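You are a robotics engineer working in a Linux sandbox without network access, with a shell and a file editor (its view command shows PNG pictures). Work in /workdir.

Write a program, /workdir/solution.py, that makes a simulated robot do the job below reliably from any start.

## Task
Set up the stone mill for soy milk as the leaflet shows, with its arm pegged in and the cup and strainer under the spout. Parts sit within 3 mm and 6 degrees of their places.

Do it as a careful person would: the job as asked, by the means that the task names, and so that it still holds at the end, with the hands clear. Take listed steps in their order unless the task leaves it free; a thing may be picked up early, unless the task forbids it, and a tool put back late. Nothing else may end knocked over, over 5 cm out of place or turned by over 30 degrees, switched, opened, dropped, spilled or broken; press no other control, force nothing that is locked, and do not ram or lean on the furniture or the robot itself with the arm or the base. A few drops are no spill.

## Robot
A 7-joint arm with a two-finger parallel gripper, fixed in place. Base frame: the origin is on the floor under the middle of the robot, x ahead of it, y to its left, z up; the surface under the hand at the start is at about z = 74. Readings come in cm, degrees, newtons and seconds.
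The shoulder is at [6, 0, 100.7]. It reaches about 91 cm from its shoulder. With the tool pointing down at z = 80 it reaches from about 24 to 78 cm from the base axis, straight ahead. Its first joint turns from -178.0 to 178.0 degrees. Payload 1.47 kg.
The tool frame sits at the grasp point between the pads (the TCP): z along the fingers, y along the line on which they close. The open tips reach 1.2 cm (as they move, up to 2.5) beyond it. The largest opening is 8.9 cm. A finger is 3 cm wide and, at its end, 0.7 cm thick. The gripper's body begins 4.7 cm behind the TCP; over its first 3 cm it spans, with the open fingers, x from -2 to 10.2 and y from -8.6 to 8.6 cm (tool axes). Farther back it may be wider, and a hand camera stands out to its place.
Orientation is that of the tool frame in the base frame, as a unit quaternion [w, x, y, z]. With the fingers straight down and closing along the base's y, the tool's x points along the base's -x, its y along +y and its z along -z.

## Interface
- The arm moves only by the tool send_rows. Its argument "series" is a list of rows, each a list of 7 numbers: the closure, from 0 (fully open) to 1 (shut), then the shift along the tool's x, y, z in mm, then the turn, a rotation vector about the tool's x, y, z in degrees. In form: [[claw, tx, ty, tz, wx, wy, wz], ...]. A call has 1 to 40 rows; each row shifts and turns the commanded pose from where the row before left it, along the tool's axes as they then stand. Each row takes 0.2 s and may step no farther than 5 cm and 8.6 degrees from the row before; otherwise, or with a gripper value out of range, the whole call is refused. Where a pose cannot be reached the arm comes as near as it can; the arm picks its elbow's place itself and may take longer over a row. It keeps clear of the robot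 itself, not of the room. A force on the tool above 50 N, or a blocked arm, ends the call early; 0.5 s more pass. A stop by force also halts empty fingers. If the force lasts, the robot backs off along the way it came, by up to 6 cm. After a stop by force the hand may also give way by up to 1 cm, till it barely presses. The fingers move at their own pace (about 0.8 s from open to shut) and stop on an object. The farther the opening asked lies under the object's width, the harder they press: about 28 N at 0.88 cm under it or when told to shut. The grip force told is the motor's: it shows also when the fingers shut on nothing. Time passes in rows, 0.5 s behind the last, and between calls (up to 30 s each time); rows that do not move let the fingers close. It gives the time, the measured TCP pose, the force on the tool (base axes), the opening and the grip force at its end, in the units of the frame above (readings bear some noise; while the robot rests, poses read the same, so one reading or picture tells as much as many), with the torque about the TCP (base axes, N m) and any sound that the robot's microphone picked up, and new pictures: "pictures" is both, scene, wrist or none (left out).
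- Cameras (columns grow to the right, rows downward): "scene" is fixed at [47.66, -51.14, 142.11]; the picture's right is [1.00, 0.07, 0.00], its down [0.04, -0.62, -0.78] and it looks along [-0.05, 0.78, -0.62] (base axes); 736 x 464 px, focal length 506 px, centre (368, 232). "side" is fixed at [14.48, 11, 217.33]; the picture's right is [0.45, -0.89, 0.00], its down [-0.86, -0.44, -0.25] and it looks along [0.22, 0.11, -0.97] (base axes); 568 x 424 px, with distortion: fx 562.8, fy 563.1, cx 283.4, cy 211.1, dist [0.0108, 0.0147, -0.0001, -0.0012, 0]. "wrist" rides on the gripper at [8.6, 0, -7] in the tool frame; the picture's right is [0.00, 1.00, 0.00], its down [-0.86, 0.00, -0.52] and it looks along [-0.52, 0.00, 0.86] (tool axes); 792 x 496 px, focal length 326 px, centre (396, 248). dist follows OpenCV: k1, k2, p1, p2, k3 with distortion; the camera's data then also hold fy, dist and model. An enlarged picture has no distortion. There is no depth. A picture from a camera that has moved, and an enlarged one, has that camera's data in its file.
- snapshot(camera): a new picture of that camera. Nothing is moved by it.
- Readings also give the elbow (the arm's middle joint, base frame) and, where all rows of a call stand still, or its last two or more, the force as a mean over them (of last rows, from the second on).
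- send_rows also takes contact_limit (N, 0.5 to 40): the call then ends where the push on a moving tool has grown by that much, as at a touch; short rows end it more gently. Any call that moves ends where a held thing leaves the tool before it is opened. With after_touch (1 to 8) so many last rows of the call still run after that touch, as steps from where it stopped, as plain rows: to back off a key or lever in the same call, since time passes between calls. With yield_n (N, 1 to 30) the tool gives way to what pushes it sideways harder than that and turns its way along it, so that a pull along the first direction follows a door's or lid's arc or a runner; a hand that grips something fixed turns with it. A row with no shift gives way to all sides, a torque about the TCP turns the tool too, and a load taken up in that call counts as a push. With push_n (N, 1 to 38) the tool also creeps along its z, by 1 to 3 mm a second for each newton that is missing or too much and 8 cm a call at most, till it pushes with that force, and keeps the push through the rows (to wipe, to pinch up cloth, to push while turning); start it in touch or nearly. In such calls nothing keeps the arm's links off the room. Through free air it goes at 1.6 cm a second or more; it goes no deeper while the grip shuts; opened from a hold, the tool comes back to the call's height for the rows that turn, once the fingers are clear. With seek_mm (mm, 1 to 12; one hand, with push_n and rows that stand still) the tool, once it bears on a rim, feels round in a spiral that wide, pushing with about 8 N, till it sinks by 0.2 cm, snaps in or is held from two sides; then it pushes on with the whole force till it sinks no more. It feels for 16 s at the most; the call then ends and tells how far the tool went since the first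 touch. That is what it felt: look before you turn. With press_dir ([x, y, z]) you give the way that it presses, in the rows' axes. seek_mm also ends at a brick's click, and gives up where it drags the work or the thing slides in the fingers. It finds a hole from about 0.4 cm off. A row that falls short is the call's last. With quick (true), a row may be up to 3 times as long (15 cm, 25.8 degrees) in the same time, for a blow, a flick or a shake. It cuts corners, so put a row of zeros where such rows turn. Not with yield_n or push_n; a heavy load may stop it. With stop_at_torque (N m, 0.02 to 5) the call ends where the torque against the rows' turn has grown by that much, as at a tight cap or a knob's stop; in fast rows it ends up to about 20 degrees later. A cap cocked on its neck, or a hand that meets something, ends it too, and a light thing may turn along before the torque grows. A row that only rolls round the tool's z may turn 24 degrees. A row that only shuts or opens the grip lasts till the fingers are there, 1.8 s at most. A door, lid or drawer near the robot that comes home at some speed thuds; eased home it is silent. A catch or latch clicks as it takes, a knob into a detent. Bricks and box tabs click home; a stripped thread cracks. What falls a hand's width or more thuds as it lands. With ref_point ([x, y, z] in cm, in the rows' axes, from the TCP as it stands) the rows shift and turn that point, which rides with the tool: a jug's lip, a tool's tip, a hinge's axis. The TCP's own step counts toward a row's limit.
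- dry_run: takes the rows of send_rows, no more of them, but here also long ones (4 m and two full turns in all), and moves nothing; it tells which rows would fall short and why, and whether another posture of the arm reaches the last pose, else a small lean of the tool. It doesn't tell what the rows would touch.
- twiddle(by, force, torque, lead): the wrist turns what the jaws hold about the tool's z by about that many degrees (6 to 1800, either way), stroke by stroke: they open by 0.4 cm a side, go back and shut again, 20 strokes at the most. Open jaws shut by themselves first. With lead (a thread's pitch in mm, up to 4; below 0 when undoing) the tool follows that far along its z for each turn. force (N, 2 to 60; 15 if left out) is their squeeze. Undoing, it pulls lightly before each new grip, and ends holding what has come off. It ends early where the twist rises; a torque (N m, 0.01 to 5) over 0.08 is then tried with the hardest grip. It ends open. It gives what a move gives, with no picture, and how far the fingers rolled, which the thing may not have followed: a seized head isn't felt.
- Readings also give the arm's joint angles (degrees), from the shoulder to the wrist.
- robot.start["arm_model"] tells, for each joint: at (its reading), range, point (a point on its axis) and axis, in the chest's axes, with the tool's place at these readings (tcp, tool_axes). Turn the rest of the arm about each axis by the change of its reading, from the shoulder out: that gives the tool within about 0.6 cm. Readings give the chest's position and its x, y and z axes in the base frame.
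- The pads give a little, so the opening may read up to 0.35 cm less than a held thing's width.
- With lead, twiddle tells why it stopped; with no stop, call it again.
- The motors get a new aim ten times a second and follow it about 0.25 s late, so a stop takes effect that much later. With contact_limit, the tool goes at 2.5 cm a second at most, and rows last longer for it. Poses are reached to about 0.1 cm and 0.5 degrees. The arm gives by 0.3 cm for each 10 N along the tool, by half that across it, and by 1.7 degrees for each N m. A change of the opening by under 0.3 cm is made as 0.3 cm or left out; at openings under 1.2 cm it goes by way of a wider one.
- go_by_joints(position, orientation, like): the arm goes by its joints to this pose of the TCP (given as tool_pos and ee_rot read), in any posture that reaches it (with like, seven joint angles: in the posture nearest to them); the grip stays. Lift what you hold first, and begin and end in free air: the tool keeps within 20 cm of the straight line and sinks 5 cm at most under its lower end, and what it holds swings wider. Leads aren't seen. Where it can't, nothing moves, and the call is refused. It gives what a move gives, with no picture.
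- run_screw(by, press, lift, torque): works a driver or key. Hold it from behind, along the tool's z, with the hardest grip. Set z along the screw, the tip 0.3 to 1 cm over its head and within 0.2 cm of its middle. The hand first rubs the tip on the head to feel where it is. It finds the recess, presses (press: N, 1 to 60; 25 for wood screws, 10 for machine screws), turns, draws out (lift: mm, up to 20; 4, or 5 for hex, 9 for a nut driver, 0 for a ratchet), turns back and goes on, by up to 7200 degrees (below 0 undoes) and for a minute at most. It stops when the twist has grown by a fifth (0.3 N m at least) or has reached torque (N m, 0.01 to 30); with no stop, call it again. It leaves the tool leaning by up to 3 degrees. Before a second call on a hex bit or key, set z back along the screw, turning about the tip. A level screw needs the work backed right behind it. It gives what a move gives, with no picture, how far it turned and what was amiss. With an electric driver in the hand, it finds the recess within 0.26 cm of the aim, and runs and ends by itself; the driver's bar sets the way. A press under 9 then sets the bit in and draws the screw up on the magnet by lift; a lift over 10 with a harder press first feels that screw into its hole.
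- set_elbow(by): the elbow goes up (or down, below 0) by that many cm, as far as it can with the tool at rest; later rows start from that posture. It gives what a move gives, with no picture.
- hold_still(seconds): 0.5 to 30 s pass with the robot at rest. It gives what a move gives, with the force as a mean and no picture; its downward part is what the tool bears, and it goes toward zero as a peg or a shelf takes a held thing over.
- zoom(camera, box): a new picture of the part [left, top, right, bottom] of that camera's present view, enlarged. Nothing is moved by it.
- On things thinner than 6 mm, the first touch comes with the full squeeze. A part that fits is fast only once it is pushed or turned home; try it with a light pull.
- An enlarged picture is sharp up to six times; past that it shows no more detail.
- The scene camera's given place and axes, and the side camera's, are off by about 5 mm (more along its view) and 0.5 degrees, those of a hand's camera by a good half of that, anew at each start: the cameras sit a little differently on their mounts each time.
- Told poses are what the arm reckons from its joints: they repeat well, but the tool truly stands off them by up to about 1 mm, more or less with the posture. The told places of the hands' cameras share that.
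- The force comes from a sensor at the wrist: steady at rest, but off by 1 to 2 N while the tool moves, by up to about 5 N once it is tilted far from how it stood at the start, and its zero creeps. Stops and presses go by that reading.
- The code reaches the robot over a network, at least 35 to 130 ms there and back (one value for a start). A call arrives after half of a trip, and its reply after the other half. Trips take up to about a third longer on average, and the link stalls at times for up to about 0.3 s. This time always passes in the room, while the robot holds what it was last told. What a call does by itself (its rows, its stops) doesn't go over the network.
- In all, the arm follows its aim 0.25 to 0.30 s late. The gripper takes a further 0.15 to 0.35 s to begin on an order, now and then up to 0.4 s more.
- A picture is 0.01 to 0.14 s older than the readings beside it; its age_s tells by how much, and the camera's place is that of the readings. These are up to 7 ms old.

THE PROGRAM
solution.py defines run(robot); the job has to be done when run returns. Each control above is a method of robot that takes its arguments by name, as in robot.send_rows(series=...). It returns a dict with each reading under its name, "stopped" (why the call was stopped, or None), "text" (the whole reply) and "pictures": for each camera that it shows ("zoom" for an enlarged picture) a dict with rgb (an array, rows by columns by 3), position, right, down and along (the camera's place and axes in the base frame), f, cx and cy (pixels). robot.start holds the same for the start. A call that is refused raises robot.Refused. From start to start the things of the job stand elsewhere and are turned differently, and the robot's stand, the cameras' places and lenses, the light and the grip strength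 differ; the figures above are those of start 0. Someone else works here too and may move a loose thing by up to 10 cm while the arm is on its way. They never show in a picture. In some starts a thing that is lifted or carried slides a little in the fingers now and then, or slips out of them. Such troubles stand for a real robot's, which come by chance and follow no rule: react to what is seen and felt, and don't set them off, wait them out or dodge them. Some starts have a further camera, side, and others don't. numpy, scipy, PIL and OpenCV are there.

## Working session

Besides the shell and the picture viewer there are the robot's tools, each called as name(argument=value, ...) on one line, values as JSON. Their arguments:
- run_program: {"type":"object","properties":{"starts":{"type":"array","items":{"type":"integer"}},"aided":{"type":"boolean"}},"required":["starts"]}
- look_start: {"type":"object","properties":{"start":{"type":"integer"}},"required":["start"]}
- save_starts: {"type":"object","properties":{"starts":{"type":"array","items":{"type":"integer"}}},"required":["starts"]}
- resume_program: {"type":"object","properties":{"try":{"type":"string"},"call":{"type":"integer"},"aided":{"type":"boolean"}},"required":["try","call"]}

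Start 0 reads:
clock: 0.0
tool_pos: [35.82, 15.81, 111.97]
ee_rot: [0.001, -0.001, 1.0, 0.0]
wrist_force: [0.0, 0.0, 0.0]
wrist_torque: [0.0, 0.0, 0.0]
grip_width: 8.87
grip_force: 0.1
joint angles: [64.9, -30.3, -26.0, 116.5, -12.8, 91.1, -138.3]
elbow: [3.52, -10.7, 128.41]
chest position: [-0.01, 0.0, 100.69]
chest axes: [[1.0, 0.0, 0.0], [0.0, 1.0, 0.0], [0.0, 0.0, 1.0]]
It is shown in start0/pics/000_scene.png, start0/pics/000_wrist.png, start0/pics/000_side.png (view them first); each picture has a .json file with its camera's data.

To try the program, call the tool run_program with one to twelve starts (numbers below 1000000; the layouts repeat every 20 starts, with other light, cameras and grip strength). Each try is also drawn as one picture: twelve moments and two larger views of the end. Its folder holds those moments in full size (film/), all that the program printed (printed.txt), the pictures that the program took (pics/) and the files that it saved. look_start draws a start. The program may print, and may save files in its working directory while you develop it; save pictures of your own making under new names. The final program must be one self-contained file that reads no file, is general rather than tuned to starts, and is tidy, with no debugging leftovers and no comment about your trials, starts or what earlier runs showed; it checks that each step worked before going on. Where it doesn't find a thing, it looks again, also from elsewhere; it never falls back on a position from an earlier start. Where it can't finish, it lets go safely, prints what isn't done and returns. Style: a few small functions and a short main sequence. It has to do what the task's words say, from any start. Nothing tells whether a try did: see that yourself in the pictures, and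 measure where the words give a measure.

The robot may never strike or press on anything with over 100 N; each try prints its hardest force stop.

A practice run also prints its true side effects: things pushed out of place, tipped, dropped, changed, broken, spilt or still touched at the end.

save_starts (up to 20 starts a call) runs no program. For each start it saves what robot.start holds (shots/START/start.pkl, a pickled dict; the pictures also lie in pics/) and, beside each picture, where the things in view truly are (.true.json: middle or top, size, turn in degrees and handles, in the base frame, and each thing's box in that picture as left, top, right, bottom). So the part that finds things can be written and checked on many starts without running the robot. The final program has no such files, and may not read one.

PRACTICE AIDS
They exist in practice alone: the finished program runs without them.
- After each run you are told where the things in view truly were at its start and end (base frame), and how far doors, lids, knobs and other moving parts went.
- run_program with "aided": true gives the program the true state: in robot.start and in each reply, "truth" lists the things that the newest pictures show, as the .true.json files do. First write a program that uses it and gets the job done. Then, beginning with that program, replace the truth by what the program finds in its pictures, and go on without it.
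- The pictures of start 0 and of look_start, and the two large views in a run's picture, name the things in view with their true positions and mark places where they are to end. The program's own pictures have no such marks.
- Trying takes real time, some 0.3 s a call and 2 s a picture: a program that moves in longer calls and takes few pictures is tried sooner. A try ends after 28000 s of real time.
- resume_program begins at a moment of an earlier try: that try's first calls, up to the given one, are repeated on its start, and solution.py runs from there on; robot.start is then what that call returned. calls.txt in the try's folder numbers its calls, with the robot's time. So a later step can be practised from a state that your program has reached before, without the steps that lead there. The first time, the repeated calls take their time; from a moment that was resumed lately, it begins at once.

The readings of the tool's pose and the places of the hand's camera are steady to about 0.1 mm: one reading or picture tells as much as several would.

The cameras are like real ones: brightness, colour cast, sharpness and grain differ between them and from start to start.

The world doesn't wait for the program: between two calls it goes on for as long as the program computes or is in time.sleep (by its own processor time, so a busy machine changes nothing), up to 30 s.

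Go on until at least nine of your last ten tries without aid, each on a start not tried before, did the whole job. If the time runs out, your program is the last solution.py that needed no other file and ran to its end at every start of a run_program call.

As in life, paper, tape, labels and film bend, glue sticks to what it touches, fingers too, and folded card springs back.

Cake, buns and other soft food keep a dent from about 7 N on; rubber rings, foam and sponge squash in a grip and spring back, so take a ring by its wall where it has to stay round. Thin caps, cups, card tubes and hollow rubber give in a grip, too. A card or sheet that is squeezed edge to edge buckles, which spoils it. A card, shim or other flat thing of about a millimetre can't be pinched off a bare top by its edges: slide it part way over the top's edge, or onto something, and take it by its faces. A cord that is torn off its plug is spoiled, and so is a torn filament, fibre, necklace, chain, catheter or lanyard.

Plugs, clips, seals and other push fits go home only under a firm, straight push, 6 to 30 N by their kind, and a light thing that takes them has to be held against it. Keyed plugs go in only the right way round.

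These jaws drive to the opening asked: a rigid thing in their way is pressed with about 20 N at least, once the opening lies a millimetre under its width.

```bash
cd /workdir; ls -laR . | head -50; cat start0/pics/*.json; nproc; free -g; python3 -V
```

```text
.:
total 16
drwxr-xr-x  4 agent agent 4096 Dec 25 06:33 .
drwxr-xr-x 22 root  root  4096 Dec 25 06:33 ..
drwxr-xr-x  2 agent agent 4096 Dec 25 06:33 pics
drwxr-xr-x  3 agent agent 4096 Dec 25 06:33 start0

./pics:
total 8
drwxr-xr-x 2 agent agent 4096 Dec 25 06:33 .
drwxr-xr-x 4 agent agent 4096 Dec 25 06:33 ..

./start0:
total 12
drwxr-xr-x 3 agent agent 4096 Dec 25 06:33 .
drwxr-xr-x 4 agent agent 4096 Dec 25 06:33 ..
drwxr-xr-x 2 agent agent 4096 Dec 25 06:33 pics

./start0/pics:
total 1328
drwxr-xr-x 2 agent agent   4096 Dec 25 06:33 .
drwxr-xr-x 3 agent agent   4096 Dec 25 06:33 ..
-rw-r--r-- 1 agent agent    194 Jan  1  1970 000_scene.json
-rw-r--r-- 1 agent agent 439852 Jan  1  1970 000_scene.png
-rw-r--r-- 1 agent agent    273 Jan  1  1970 000_side.json
-rw-r--r-- 1 agent agent 378318 Jan  1  1970 000_side.png
-rw-r--r-- 1 agent agent    190 Jan  1  1970 000_wrist.json
-rw-r--r-- 1 agent agent 514808 Jan  1  1970 000_wrist.png
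{"position": [47.66, -51.14, 142.11], "right": [0.9978, 0.0665, 0.0], "down": [0.0415, -0.622, -0.7819], "along": [-0.052, 0.7802, -0.6234], "f": 505.8, "cx": 368.0, "cy": 232.0, "age_s": 0.094}{"position": [14.48, 11.0, 217.33], "right": [0.4516, -0.8922, 0.0], "down": [-0.8639, -0.4372, -0.2501], "along": [0.2232, 0.113, -0.9682], "f": 562.8, "cx": 283.4, "cy": 211.1, "fy": 563.1, "dist": [0.0108, 0.0147, -0.0001, -0.0012, 0], "model": "radial", "age_s": 0.109}{"position": [27.11, 15.7, 118.99], "right": [0.0002, 1.0, 0.0006], "down": [0.8554, -0.0005, 0.518], "along": [0.518, 0.0004, -0.8554], "f": 326.4, "cx": 396.0, "cy": 248.0, "age_s": 0.116}2
               total        used        free      shared  buff/cache   available
Mem:               3           0           3           0           0           3
Swap:              0           0           0
Python 3.13.15
```

View /workdir/start0/pics/000_scene.png

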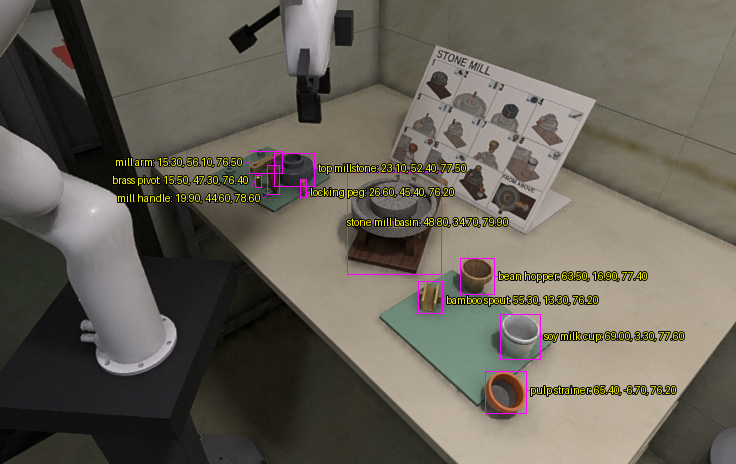

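View /workdir/start0/pics/000_wrist.png

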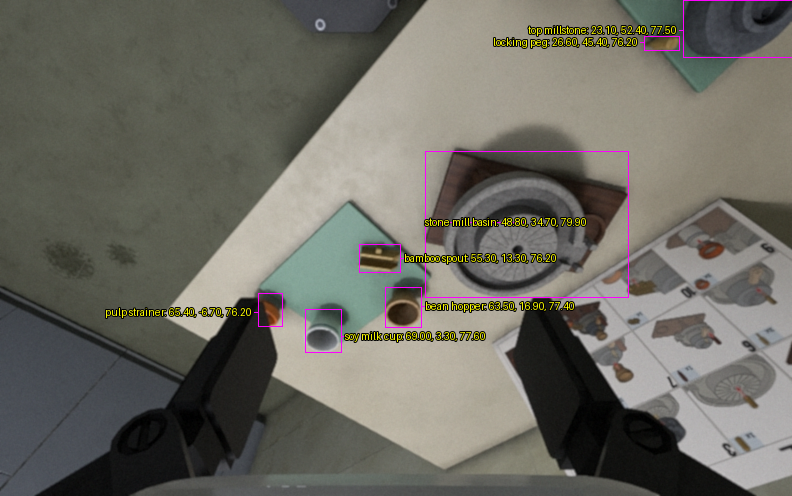

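View /workdir/start0/pics/000_side.png

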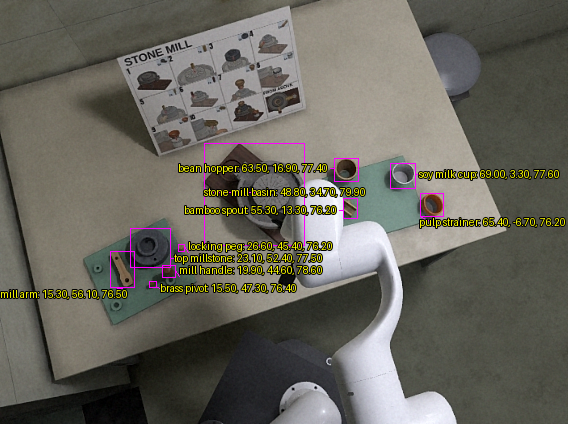

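save_starts(starts=[0,1,2,3,4,5,6,7,8,9,10,11,12,13,14,15,16,17,18,19])

```text
shots/0: start.pkl, pics/000_scene.true.json, pics/000_wrist.true.json, pics/000_side.true.json
shots/1: start.pkl, pics/000_scene.true.json, pics/000_wrist.true.json, pics/000_side.true.json
shots/2: start.pkl, pics/000_scene.true.json, pics/000_wrist.true.json, pics/000_side.true.json
shots/3: start.pkl, pics/000_scene.true.json, pics/000_wrist.true.json, pics/000_side.true.json
shots/4: start.pkl, pics/000_scene.true.json, pics/000_wrist.true.json, pics/000_side.true.json
shots/5: start.pkl, pics/000_scene.true.json, pics/000_wrist.true.json, pics/000_side.true.json
shots/6: start.pkl, pics/000_scene.true.json, pics/000_wrist.true.json, pics/000_side.true.json
shots/7: start.pkl, pics/000_scene.true.json, pics/000_wrist.true.json, pics/000_side.true.json
shots/8: start.pkl, pics/000_scene.true.json, pics/000_wrist.true.json, pics/000_side.true.json
shots/9: start.pkl, pics/000_scene.true.json, pics/000_wrist.true.json, pics/000_side.true.json
shots/10: start.pkl, pics/000_scene.true.json, pics/000_wrist.true.json, pics/000_side.true.json
shots/11: start.pkl, pics/000_scene.true.json, pics/000_wrist.true.json, pics/000_side.true.json
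shots/12: start.pkl, pics/000_scene.true.json, pics/000_wrist.true.json, pics/000_side.true.json
shots/13: start.pkl, pics/000_scene.true.json, pics/000_wrist.true.json, pics/000_side.true.json
shots/14: start.pkl, pics/000_scene.true.json, pics/000_wrist.true.json, pics/000_side.true.json
shots/15: start.pkl, pics/000_scene.true.json, pics/000_wrist.true.json, pics/000_side.true.json
shots/16: start.pkl, pics/000_scene.true.json, pics/000_wrist.true.json, pics/000_side.true.json
shots/17: start.pkl, pics/000_scene.true.json, pics/000_wrist.true.json, pics/000_side.true.json
shots/18: start.pkl, pics/000_scene.true.json, pics/000_wrist.true.json, pics/000_side.true.json
shots/19: start.pkl, pics/000_scene.true.json, pics/000_wrist.true.json, pics/000_side.true.json
```

```bash
cd /workdir; cat > solution.py <<'E'
import numpy as np, pickle
from PIL import Image
def run(robot):
    s=robot.start
    print({k:v for k,v in s.items() if k!='pictures'})
    print([a for a in dir(robot) if not a.startswith('_')])
    for i,b in enumerate([[380,35,610,240],[400,50,520,140],[480,70,600,160],[385,120,505,210],[450,150,570,240],[200,130,330,220],[335,165,455,280],[400,250,560,420]]):
        r=robot.zoom(camera='scene',box=b)
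        p=r['pictures']['zoom']; print(r['text'], p['rgb'].shape,{k:v for k,v in p.items() if k!='rgb'})
E
```

```text
(no output)
```

run_program(starts=[0], aided=true)

```text
start 0: the program ran to its end; ended at 0 s after 8 calls; force stops 0; side effects: none; picture: runs/002_start0/film.png
truly, at the start (base frame, cm): stone mill basin middle [48.8, 34.7, 79.9], turned 77.0 degrees; brass pivot middle [15.5, 47.3, 76.4], turned 47.0 degrees; top millstone middle [23.1, 52.4, 77.5], turned -125.0 degrees; mill arm middle [15.3, 56.1, 76.5], turned -125.0 degrees; locking peg middle [26.6, 45.4, 76.2], turned 72.0 degrees; mill handle middle [19.9, 44.6, 78.6], turned -15.0 degrees; bean hopper middle [63.5, 16.9, 77.4], turned 120.0 degrees; soy milk cup middle [69.0, 3.3, 77.6], turned 62.0 degrees; pulp strainer middle [65.4, -6.7, 76.2], turned -173.0 degrees; bamboo spout middle [55.3, 13.3, 76.2], turned 80.0 degrees
truly, at the end (base frame, cm): stone mill basin middle [48.8, 34.7, 79.9], turned 77.0 degrees; brass pivot middle [15.5, 47.3, 76.4], turned 47.0 degrees; top millstone middle [23.1, 52.4, 77.5], turned -125.0 degrees; mill arm middle [15.3, 56.1, 76.5], turned -125.0 degrees; locking peg middle [26.6, 45.4, 76.2], turned 72.0 degrees; mill handle middle [19.9, 44.6, 78.6], turned -15.0 degrees; bean hopper middle [63.5, 16.9, 77.4], turned 120.0 degrees; soy milk cup middle [69.0, 3.3, 77.6], turned 62.0 degrees; pulp strainer middle [65.4, -6.7, 76.2], turned -173.0 degrees; bamboo spout middle [55.3, 13.3, 76.2], turned 80.0 degrees
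, False, False, False], 'tcp': [35.8, 15.8, 11.28], 'tool_axes': [[-1.0, -0.0014, -0.0015], [-0.0014, 1.0, 0.0004], [0.0015, 0.0004, -1.0]]}}
['Refused', 'start']
2.26 times; it has an f, cx and cy of its own (464, 736, 3) {'position': array([ 47.66, -51.14, 142.11]), 'right': array([0.9978, 0.0665, 0.    ]), 'down': array([ 0.0415, -0.622 , -0.7819]), 'along': array([-0.052 ,  0.7802, -0.6234]), 'f': 1144.7, 'cx': 80.5, 'cy': 445.9, 'age_s': 0.087}
5.16 times; it has an f, cx and cy of its own (464, 736, 3) {'position': array([ 47.66, -51.14, 142.11]), 'right': array([0.9978, 0.0665, 0.    ]), 'down': array([ 0.0415, -0.622 , -0.7819]), 'along': array([-0.052 ,  0.7802, -0.6234]), 'f': 2607.4, 'cx': -106.3, 'cy': 938.3, 'age_s': 0.091}
5.16 times; it has an f, cx and cy of its own (464, 736, 3) {'position': array([ 47.66, -51.14, 142.11]), 'right': array([0.9978, 0.0665, 0.    ]), 'down': array([ 0.0415, -0.622 , -0.7819]), 'along': array([-0.052 ,  0.7802, -0.6234]), 'f': 2607.4, 'cx': -518.8, 'cy': 835.2, 'age_s': 0.108}
5.16 times; it has an f, cx and cy of its own (464, 736, 3) {'position': array([ 47.66, -51.14, 142.11]), 'right': array([0.9978, 0.0665, 0.    ]), 'down': array([ 0.0415, -0.622 , -0.7819]), 'along': array([-0.052 ,  0.7802, -0.6234]), 'f': 2607.4, 'cx': -29.0, 'cy': 577.4, 'age_s': 0.101}
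5.16 times; it has an f, cx and cy of its own (464, 736, 3) {'position': array([ 47.66, -51.14, 142.11]), 'right': array([0.9978, 0.0665, 0.    ]), 'down': array([ 0.0415, -0.622 , -0.7819]), 'along': array([-0.052 ,  0.7802, -0.6234]), 'f': 2607.4, 'cx': -364.1, 'cy': 422.8, 'age_s': 0.118}
5.16 times; it has an f, cx and cy of its own (464, 736, 3) {'position': array([ 47.66, -51.14, 142.11]), 'right': array([0.9978, 0.0665, 0.    ]), 'down': array([ 0.0415, -0.622 , -0.7819]), 'along': array([-0.052 ,  0.7802, -0.6234]), 'f': 2607.4, 'cx': 899.0, 'cy': 525.9, 'age_s': 0.112}
4.03 times; it has an f, cx and cy of its own (464, 736, 3) {'position': array([ 47.66, -51.14, 142.11]), 'right': array([0.9978, 0.0665, 0.    ]), 'down': array([ 0.0415, -0.622 , -0.7819]), 'along': array([-0.052 ,  0.7802, -0.6234]), 'f': 2040.6, 'cx': 259.1, 'cy': 270.3, 'age_s': 0.105}
2.73 times; it has an f, cx and cy of its own (464, 736, 3) {'position': array([ 47.66, -51.14, 142.11]), 'right': array([0.9978, 0.0665, 0.    ]), 'down': array([ 0.0415, -0.622 , -0.7819]), 'along': array([-0.052 ,  0.7802, -0.6234]), 'f': 1380.4, 'cx': 62.3, 'cy': -49.1, 'age_s': 0.089}
```

```bash
cd /workdir; ls -R runs | head -50; cat runs/002_start0/printed.txt | head -c 7000; echo; cat shots/0/pics/000_scene.true.json
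```

```text
runs:
002_start0

runs/002_start0:
calls.txt
film
film.png
pics
printed.txt
solution.py

runs/002_start0/film:
00_0s.png
01_0s.png
02_0s.png
03_0s.png
04_0s.png
05_0s.png
06_0s.png
07_0s.png
08_0s.png
09_0s.png
10_0s.png
11_0s.png

runs/002_start0/pics:
000_scene.json
000_scene.png
000_side.json
000_side.png
000_wrist.json
000_wrist.png
001_zoom.json
001_zoom.png
002_zoom.json
002_zoom.png
003_zoom.json
003_zoom.png
004_zoom.json
004_zoom.png
005_zoom.json
005_zoom.png
006_zoom.json
006_zoom.png
007_zoom.json
007_zoom.png
008_zoom.json
008_zoom.png
{'stopped': None, 'text': 'clock: 0.0\ntool_pos: [35.82, 15.81, 111.97]\nee_rot: [0.001, -0.001, 1.0, 0.0]\nwrist_force: [0.0, 0.0, 0.0]\nwrist_torque: [0.0, 0.0, 0.0]\ngrip_width: 8.87\ngrip_force: 0.1\njoint angles: [64.9, -30.3, -26.0, 116.5, -12.8, 91.1, -138.3]\nelbow: [3.52, -10.7, 128.41]\nchest position: [-0.01, 0.0, 100.69]\nchest axes: [[1.0, 0.0, 0.0], [0.0, 1.0, 0.0], [0.0, 0.0, 1.0]]', 'clock': 0.0, 'tool_pos': [35.82, 15.81, 111.97], 'ee_rot': [0.001, -0.001, 1.0, 0.0], 'wrist_force': [0.0, 0.0, 0.0], 'wrist_torque': [0.0, 0.0, 0.0], 'grip_width': 8.87, 'grip_force': 0.1, 'joint angles': [64.9, -30.3, -26.0, 116.5, -12.8, 91.1, -138.3], 'elbow': [3.52, -10.7, 128.41], 'chest position': [-0.01, 0.0, 100.69], 'chest axes': [[1.0, 0.0, 0.0], [0.0, 1.0, 0.0], [0.0, 0.0, 1.0]], 'truth': [{'name': 'stone mill basin', 'centre': [48.8, 34.7, 79.9], 'size': [26.3, 17.0, 11.8], 'yaw': 77.0, 'tilt': 0, 'foot_top_z': [74.0, 85.8]}, {'name': 'brass pivot', 'centre': [15.5, 47.3, 76.4], 'size': [1.2, 1.2, 2.8], 'yaw': 47.0, 'tilt': 0, 'foot_top_z': [75.0, 77.8]}, {'name': 'top millstone', 'centre': [23.1, 52.4, 77.5], 'size': [9.4, 9.4, 5.1], 'yaw': -125.0, 'tilt': 0, 'foot_top_z': [75.0, 80.1]}, {'name': 'mill arm',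 'centre': [15.3, 56.1, 76.5], 'size': [9.6, 2.6, 1.3], 'yaw': -125.0, 'tilt': 0, 'foot_top_z': [75.8, 77.1]}, {'name': 'locking peg', 'centre': [26.6, 45.4, 76.2], 'size': [1.2, 1.2, 4.5], 'yaw': 72.0, 'tilt': 0, 'foot_top_z': [74.0, 78.5]}, {'name': 'mill handle', 'centre': [19.9, 44.6, 78.6], 'size': [2.2, 2.2, 7.3], 'yaw': -15.0, 'tilt': 0, 'foot_top_z': [75.0, 82.3]}, {'name': 'bean hopper', 'centre': [63.5, 16.9, 77.4], 'size': [5.8, 5.8, 4.9], 'yaw': 120.0, 'tilt': 0, 'foot_top_z': [75.0, 79.9]}, {'name': 'soy milk cup', 'centre': [69.0, 3.3, 77.6], 'size': [5.8, 5.8, 5.2], 'yaw': 62.0, 'tilt': 0, 'foot_top_z': [75.0, 80.2]}, {'name': 'pulp strainer', 'centre': [65.4, -6.7, 76.2], 'size': [5.8, 5.8, 3.4], 'yaw': -173.0, 'tilt': 20, 'foot_top_z': [73.3, 79.2]}, {'name': 'bamboo spout', 'centre': [55.3, 13.3, 76.2], 'size': [6.2, 4.1, 2.5], 'yaw': 80.0, 'tilt': 0, 'foot_top_z': [75.0, 77.5]}], 'arm_model': {'at': [64.88, -30.34, -26.02, 116.5, -12.84, 91.14, -138.32], 'range': [[-175.0, 175.0], [-116.0, 118.0], [-175.0, 175.0], [-3.0, 181.0], [-175.0, 175.0], [-95.0, 178.0], [-175.0, 175.0]], 'point': [[6.0, 0.0, 0.0], [6.0, 0.0, 0.0], [-0.28, -13.4, 25.29], [3.53, -10.69, 27.67], [30.1, 10.73, 35.95], [30.1, 10.73, 35.95], [35.78, 15.79, 26.26]], 'axis': [[0.0, 0.0, 1.0], [-0.9054, 0.4245, 0.0], [-0.2144, -0.4573, 0.8631], [-0.6529, 0.7243, 0.2216], [0.7458, 0.6658, 0.0212], [-0.666, 0.746, -0.0007], [0.0015, 0.0004, -1.0]], 'slides': [False, False, False, False, False, False, False], 'tcp': [35.8, 15.8, 11.28], 'tool_axes': [[-1.0, -0.0014, -0.0015], [-0.0014, 1.0, 0.0004], [0.0015, 0.0004, -1.0]]}}
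['Refused', 'start']
2.26 times; it has an f, cx and cy of its own (464, 736, 3) {'position': array([ 47.66, -51.14, 142.11]), 'right': array([0.9978, 0.0665, 0.    ]), 'down': array([ 0.0415, -0.622 , -0.7819]), 'along': array([-0.052 ,  0.7802, -0.6234]), 'f': 1144.7, 'cx': 80.5, 'cy': 445.9, 'age_s': 0.087}
5.16 times; it has an f, cx and cy of its own (464, 736, 3) {'position': array([ 47.66, -51.14, 142.11]), 'right': array([0.9978, 0.0665, 0.    ]), 'down': array([ 0.0415, -0.622 , -0.7819]), 'along': array([-0.052 ,  0.7802, -0.6234]), 'f': 2607.4, 'cx': -106.3, 'cy': 938.3, 'age_s': 0.091}
5.16 times; it has an f, cx and cy of its own (464, 736, 3) {'position': array([ 47.66, -51.14, 142.11]), 'right': array([0.9978, 0.0665, 0.    ]), 'down': array([ 0.0415, -0.622 , -0.7819]), 'along': array([-0.052 ,  0.7802, -0.6234]), 'f': 2607.4, 'cx': -518.8, 'cy': 835.2, 'age_s': 0.108}
5.16 times; it has an f, cx and cy of its own (464, 736, 3) {'position': array([ 47.66, -51.14, 142.11]), 'right': array([0.9978, 0.0665, 0.    ]), 'down': array([ 0.0415, -0.622 , -0.7819]), 'along': array([-0.052 ,  0.7802, -0.6234]), 'f': 2607.4, 'cx': -29.0, 'cy': 577.4, 'age_s': 0.101}
5.16 times; it has an f, cx and cy of its own (464, 736, 3) {'position': array([ 47.66, -51.14, 142.11]), 'right': array([0.9978, 0.0665, 0.    ]), 'down': array([ 0.0415, -0.622 , -0.7819]), 'along': array([-0.052 ,  0.7802, -0.6234]), 'f': 2607.4, 'cx': -364.1, 'cy': 422.8, 'age_s': 0.118}
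5.16 times; it has an f, cx and cy of its own (464, 736, 3) {'position': array([ 47.66, -51.14, 142.11]), 'right': array([0.9978, 0.0665, 0.    ]), 'down': array([ 0.0415, -0.622 , -0.7819]), 'along': array([-0.052 ,  0.7802, -0.6234]), 'f': 2607.4, 'cx': 899.0, 'cy': 525.9, 'age_s': 0.112}
4.03 times; it has an f, cx and cy of its own (464, 736, 3) {'position': array([ 47.66, -51.14, 142.11]), 'right': array([0.9978, 0.0665, 0.    ]), 'down': array([ 0.0415, -0.622 , -0.7819]), 'along': array([-0.052 ,  0.7802, -0.6234]), 'f': 2040.6, 'cx': 259.1, 'cy': 270.3, 'age_s': 0.105}
2.73 times; it has an f, cx and cy of its own (464, 736, 3) {'position': array([ 47.66, -51.14, 142.11]), 'right': array([0.9978, 0.0665, 0.    ]), 'down': array([ 0.0415, -0.622 , -0.7819]), 'along': array([-0.052 ,  0.7802, -0.6234]), 'f': 1380.4, 'cx': 62.3, 'cy': -49.1, 'age_s': 0.089}

{"time_s": 0.0, "things": [{"name": "stone mill basin", "centre": [48.8, 34.7, 79.9], "size": [26.3, 17.0, 11.8], "yaw": 77.0, "tilt": 0, "foot_top_z": [74.0, 85.8], "box": [347, 172, 441, 274]}, {"name": "brass pivot", "centre": [15.5, 47.3, 76.4], "size": [1.2, 1.2, 2.8], "yaw": 47.0, "tilt": 0, "foot_top_z": [75.0, 77.8], "box": [255, 175, 261, 187]}, {"name": "top millstone", "centre": [23.1, 52.4, 77.5], "size": [9.4, 9.4, 5.1], "yaw": -125.0, "tilt": 0, "foot_top_z": [75.0, 80.1], "box": [274, 153, 314, 186]}, {"name": "mill arm", "centre": [15.3, 56.1, 76.5], "size": [9.6, 2.6, 1.3], "yaw": -125.0, "tilt": 0, "foot_top_z": [75.8, 77.1], "box": [249, 151, 282, 173]}, {"name": "locking peg", "centre": [26.6, 45.4, 76.2], "size": [1.2, 1.2, 4.5], "yaw": 72.0, "tilt": 0, "foot_top_z": [74.0, 78.5], "box": [300, 179, 306, 197]}, {"name": "mill handle", "centre": [19.9, 44.6, 78.6], "size": [2.2, 2.2, 7.3], "yaw":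 -15.0, "tilt": 0, "foot_top_z": [75.0, 82.3], "box": [267, 165, 279, 194]}, {"name": "bean hopper", "centre": [63.5, 16.9, 77.4], "size": [5.8, 5.8, 4.9], "yaw": 120.0, "tilt": 0, "foot_top_z": [75.0, 79.9], "box": [460, 258, 494, 294]}, {"name": "soy milk cup", "centre": [69.0, 3.3, 77.6], "size": [5.8, 5.8, 5.2], "yaw": 62.0, "tilt": 0, "foot_top_z": [75.0, 80.2], "box": [500, 314, 540, 359]}, {"name": "pulp strainer", "centre": [65.4, -6.7, 76.2], "size": [5.8, 5.8, 3.4], "yaw": -173.0, "tilt": 20, "foot_top_z": [73.3, 79.2], "box": [485, 371, 526, 413]}, {"name": "bamboo spout", "centre": [55.3, 13.3, 76.2], "size": [6.2, 4.1, 2.5], "yaw": 80.0, "tilt": 0, "foot_top_z": [75.0, 77.5], "box": [418, 281, 442, 313]}]}
```

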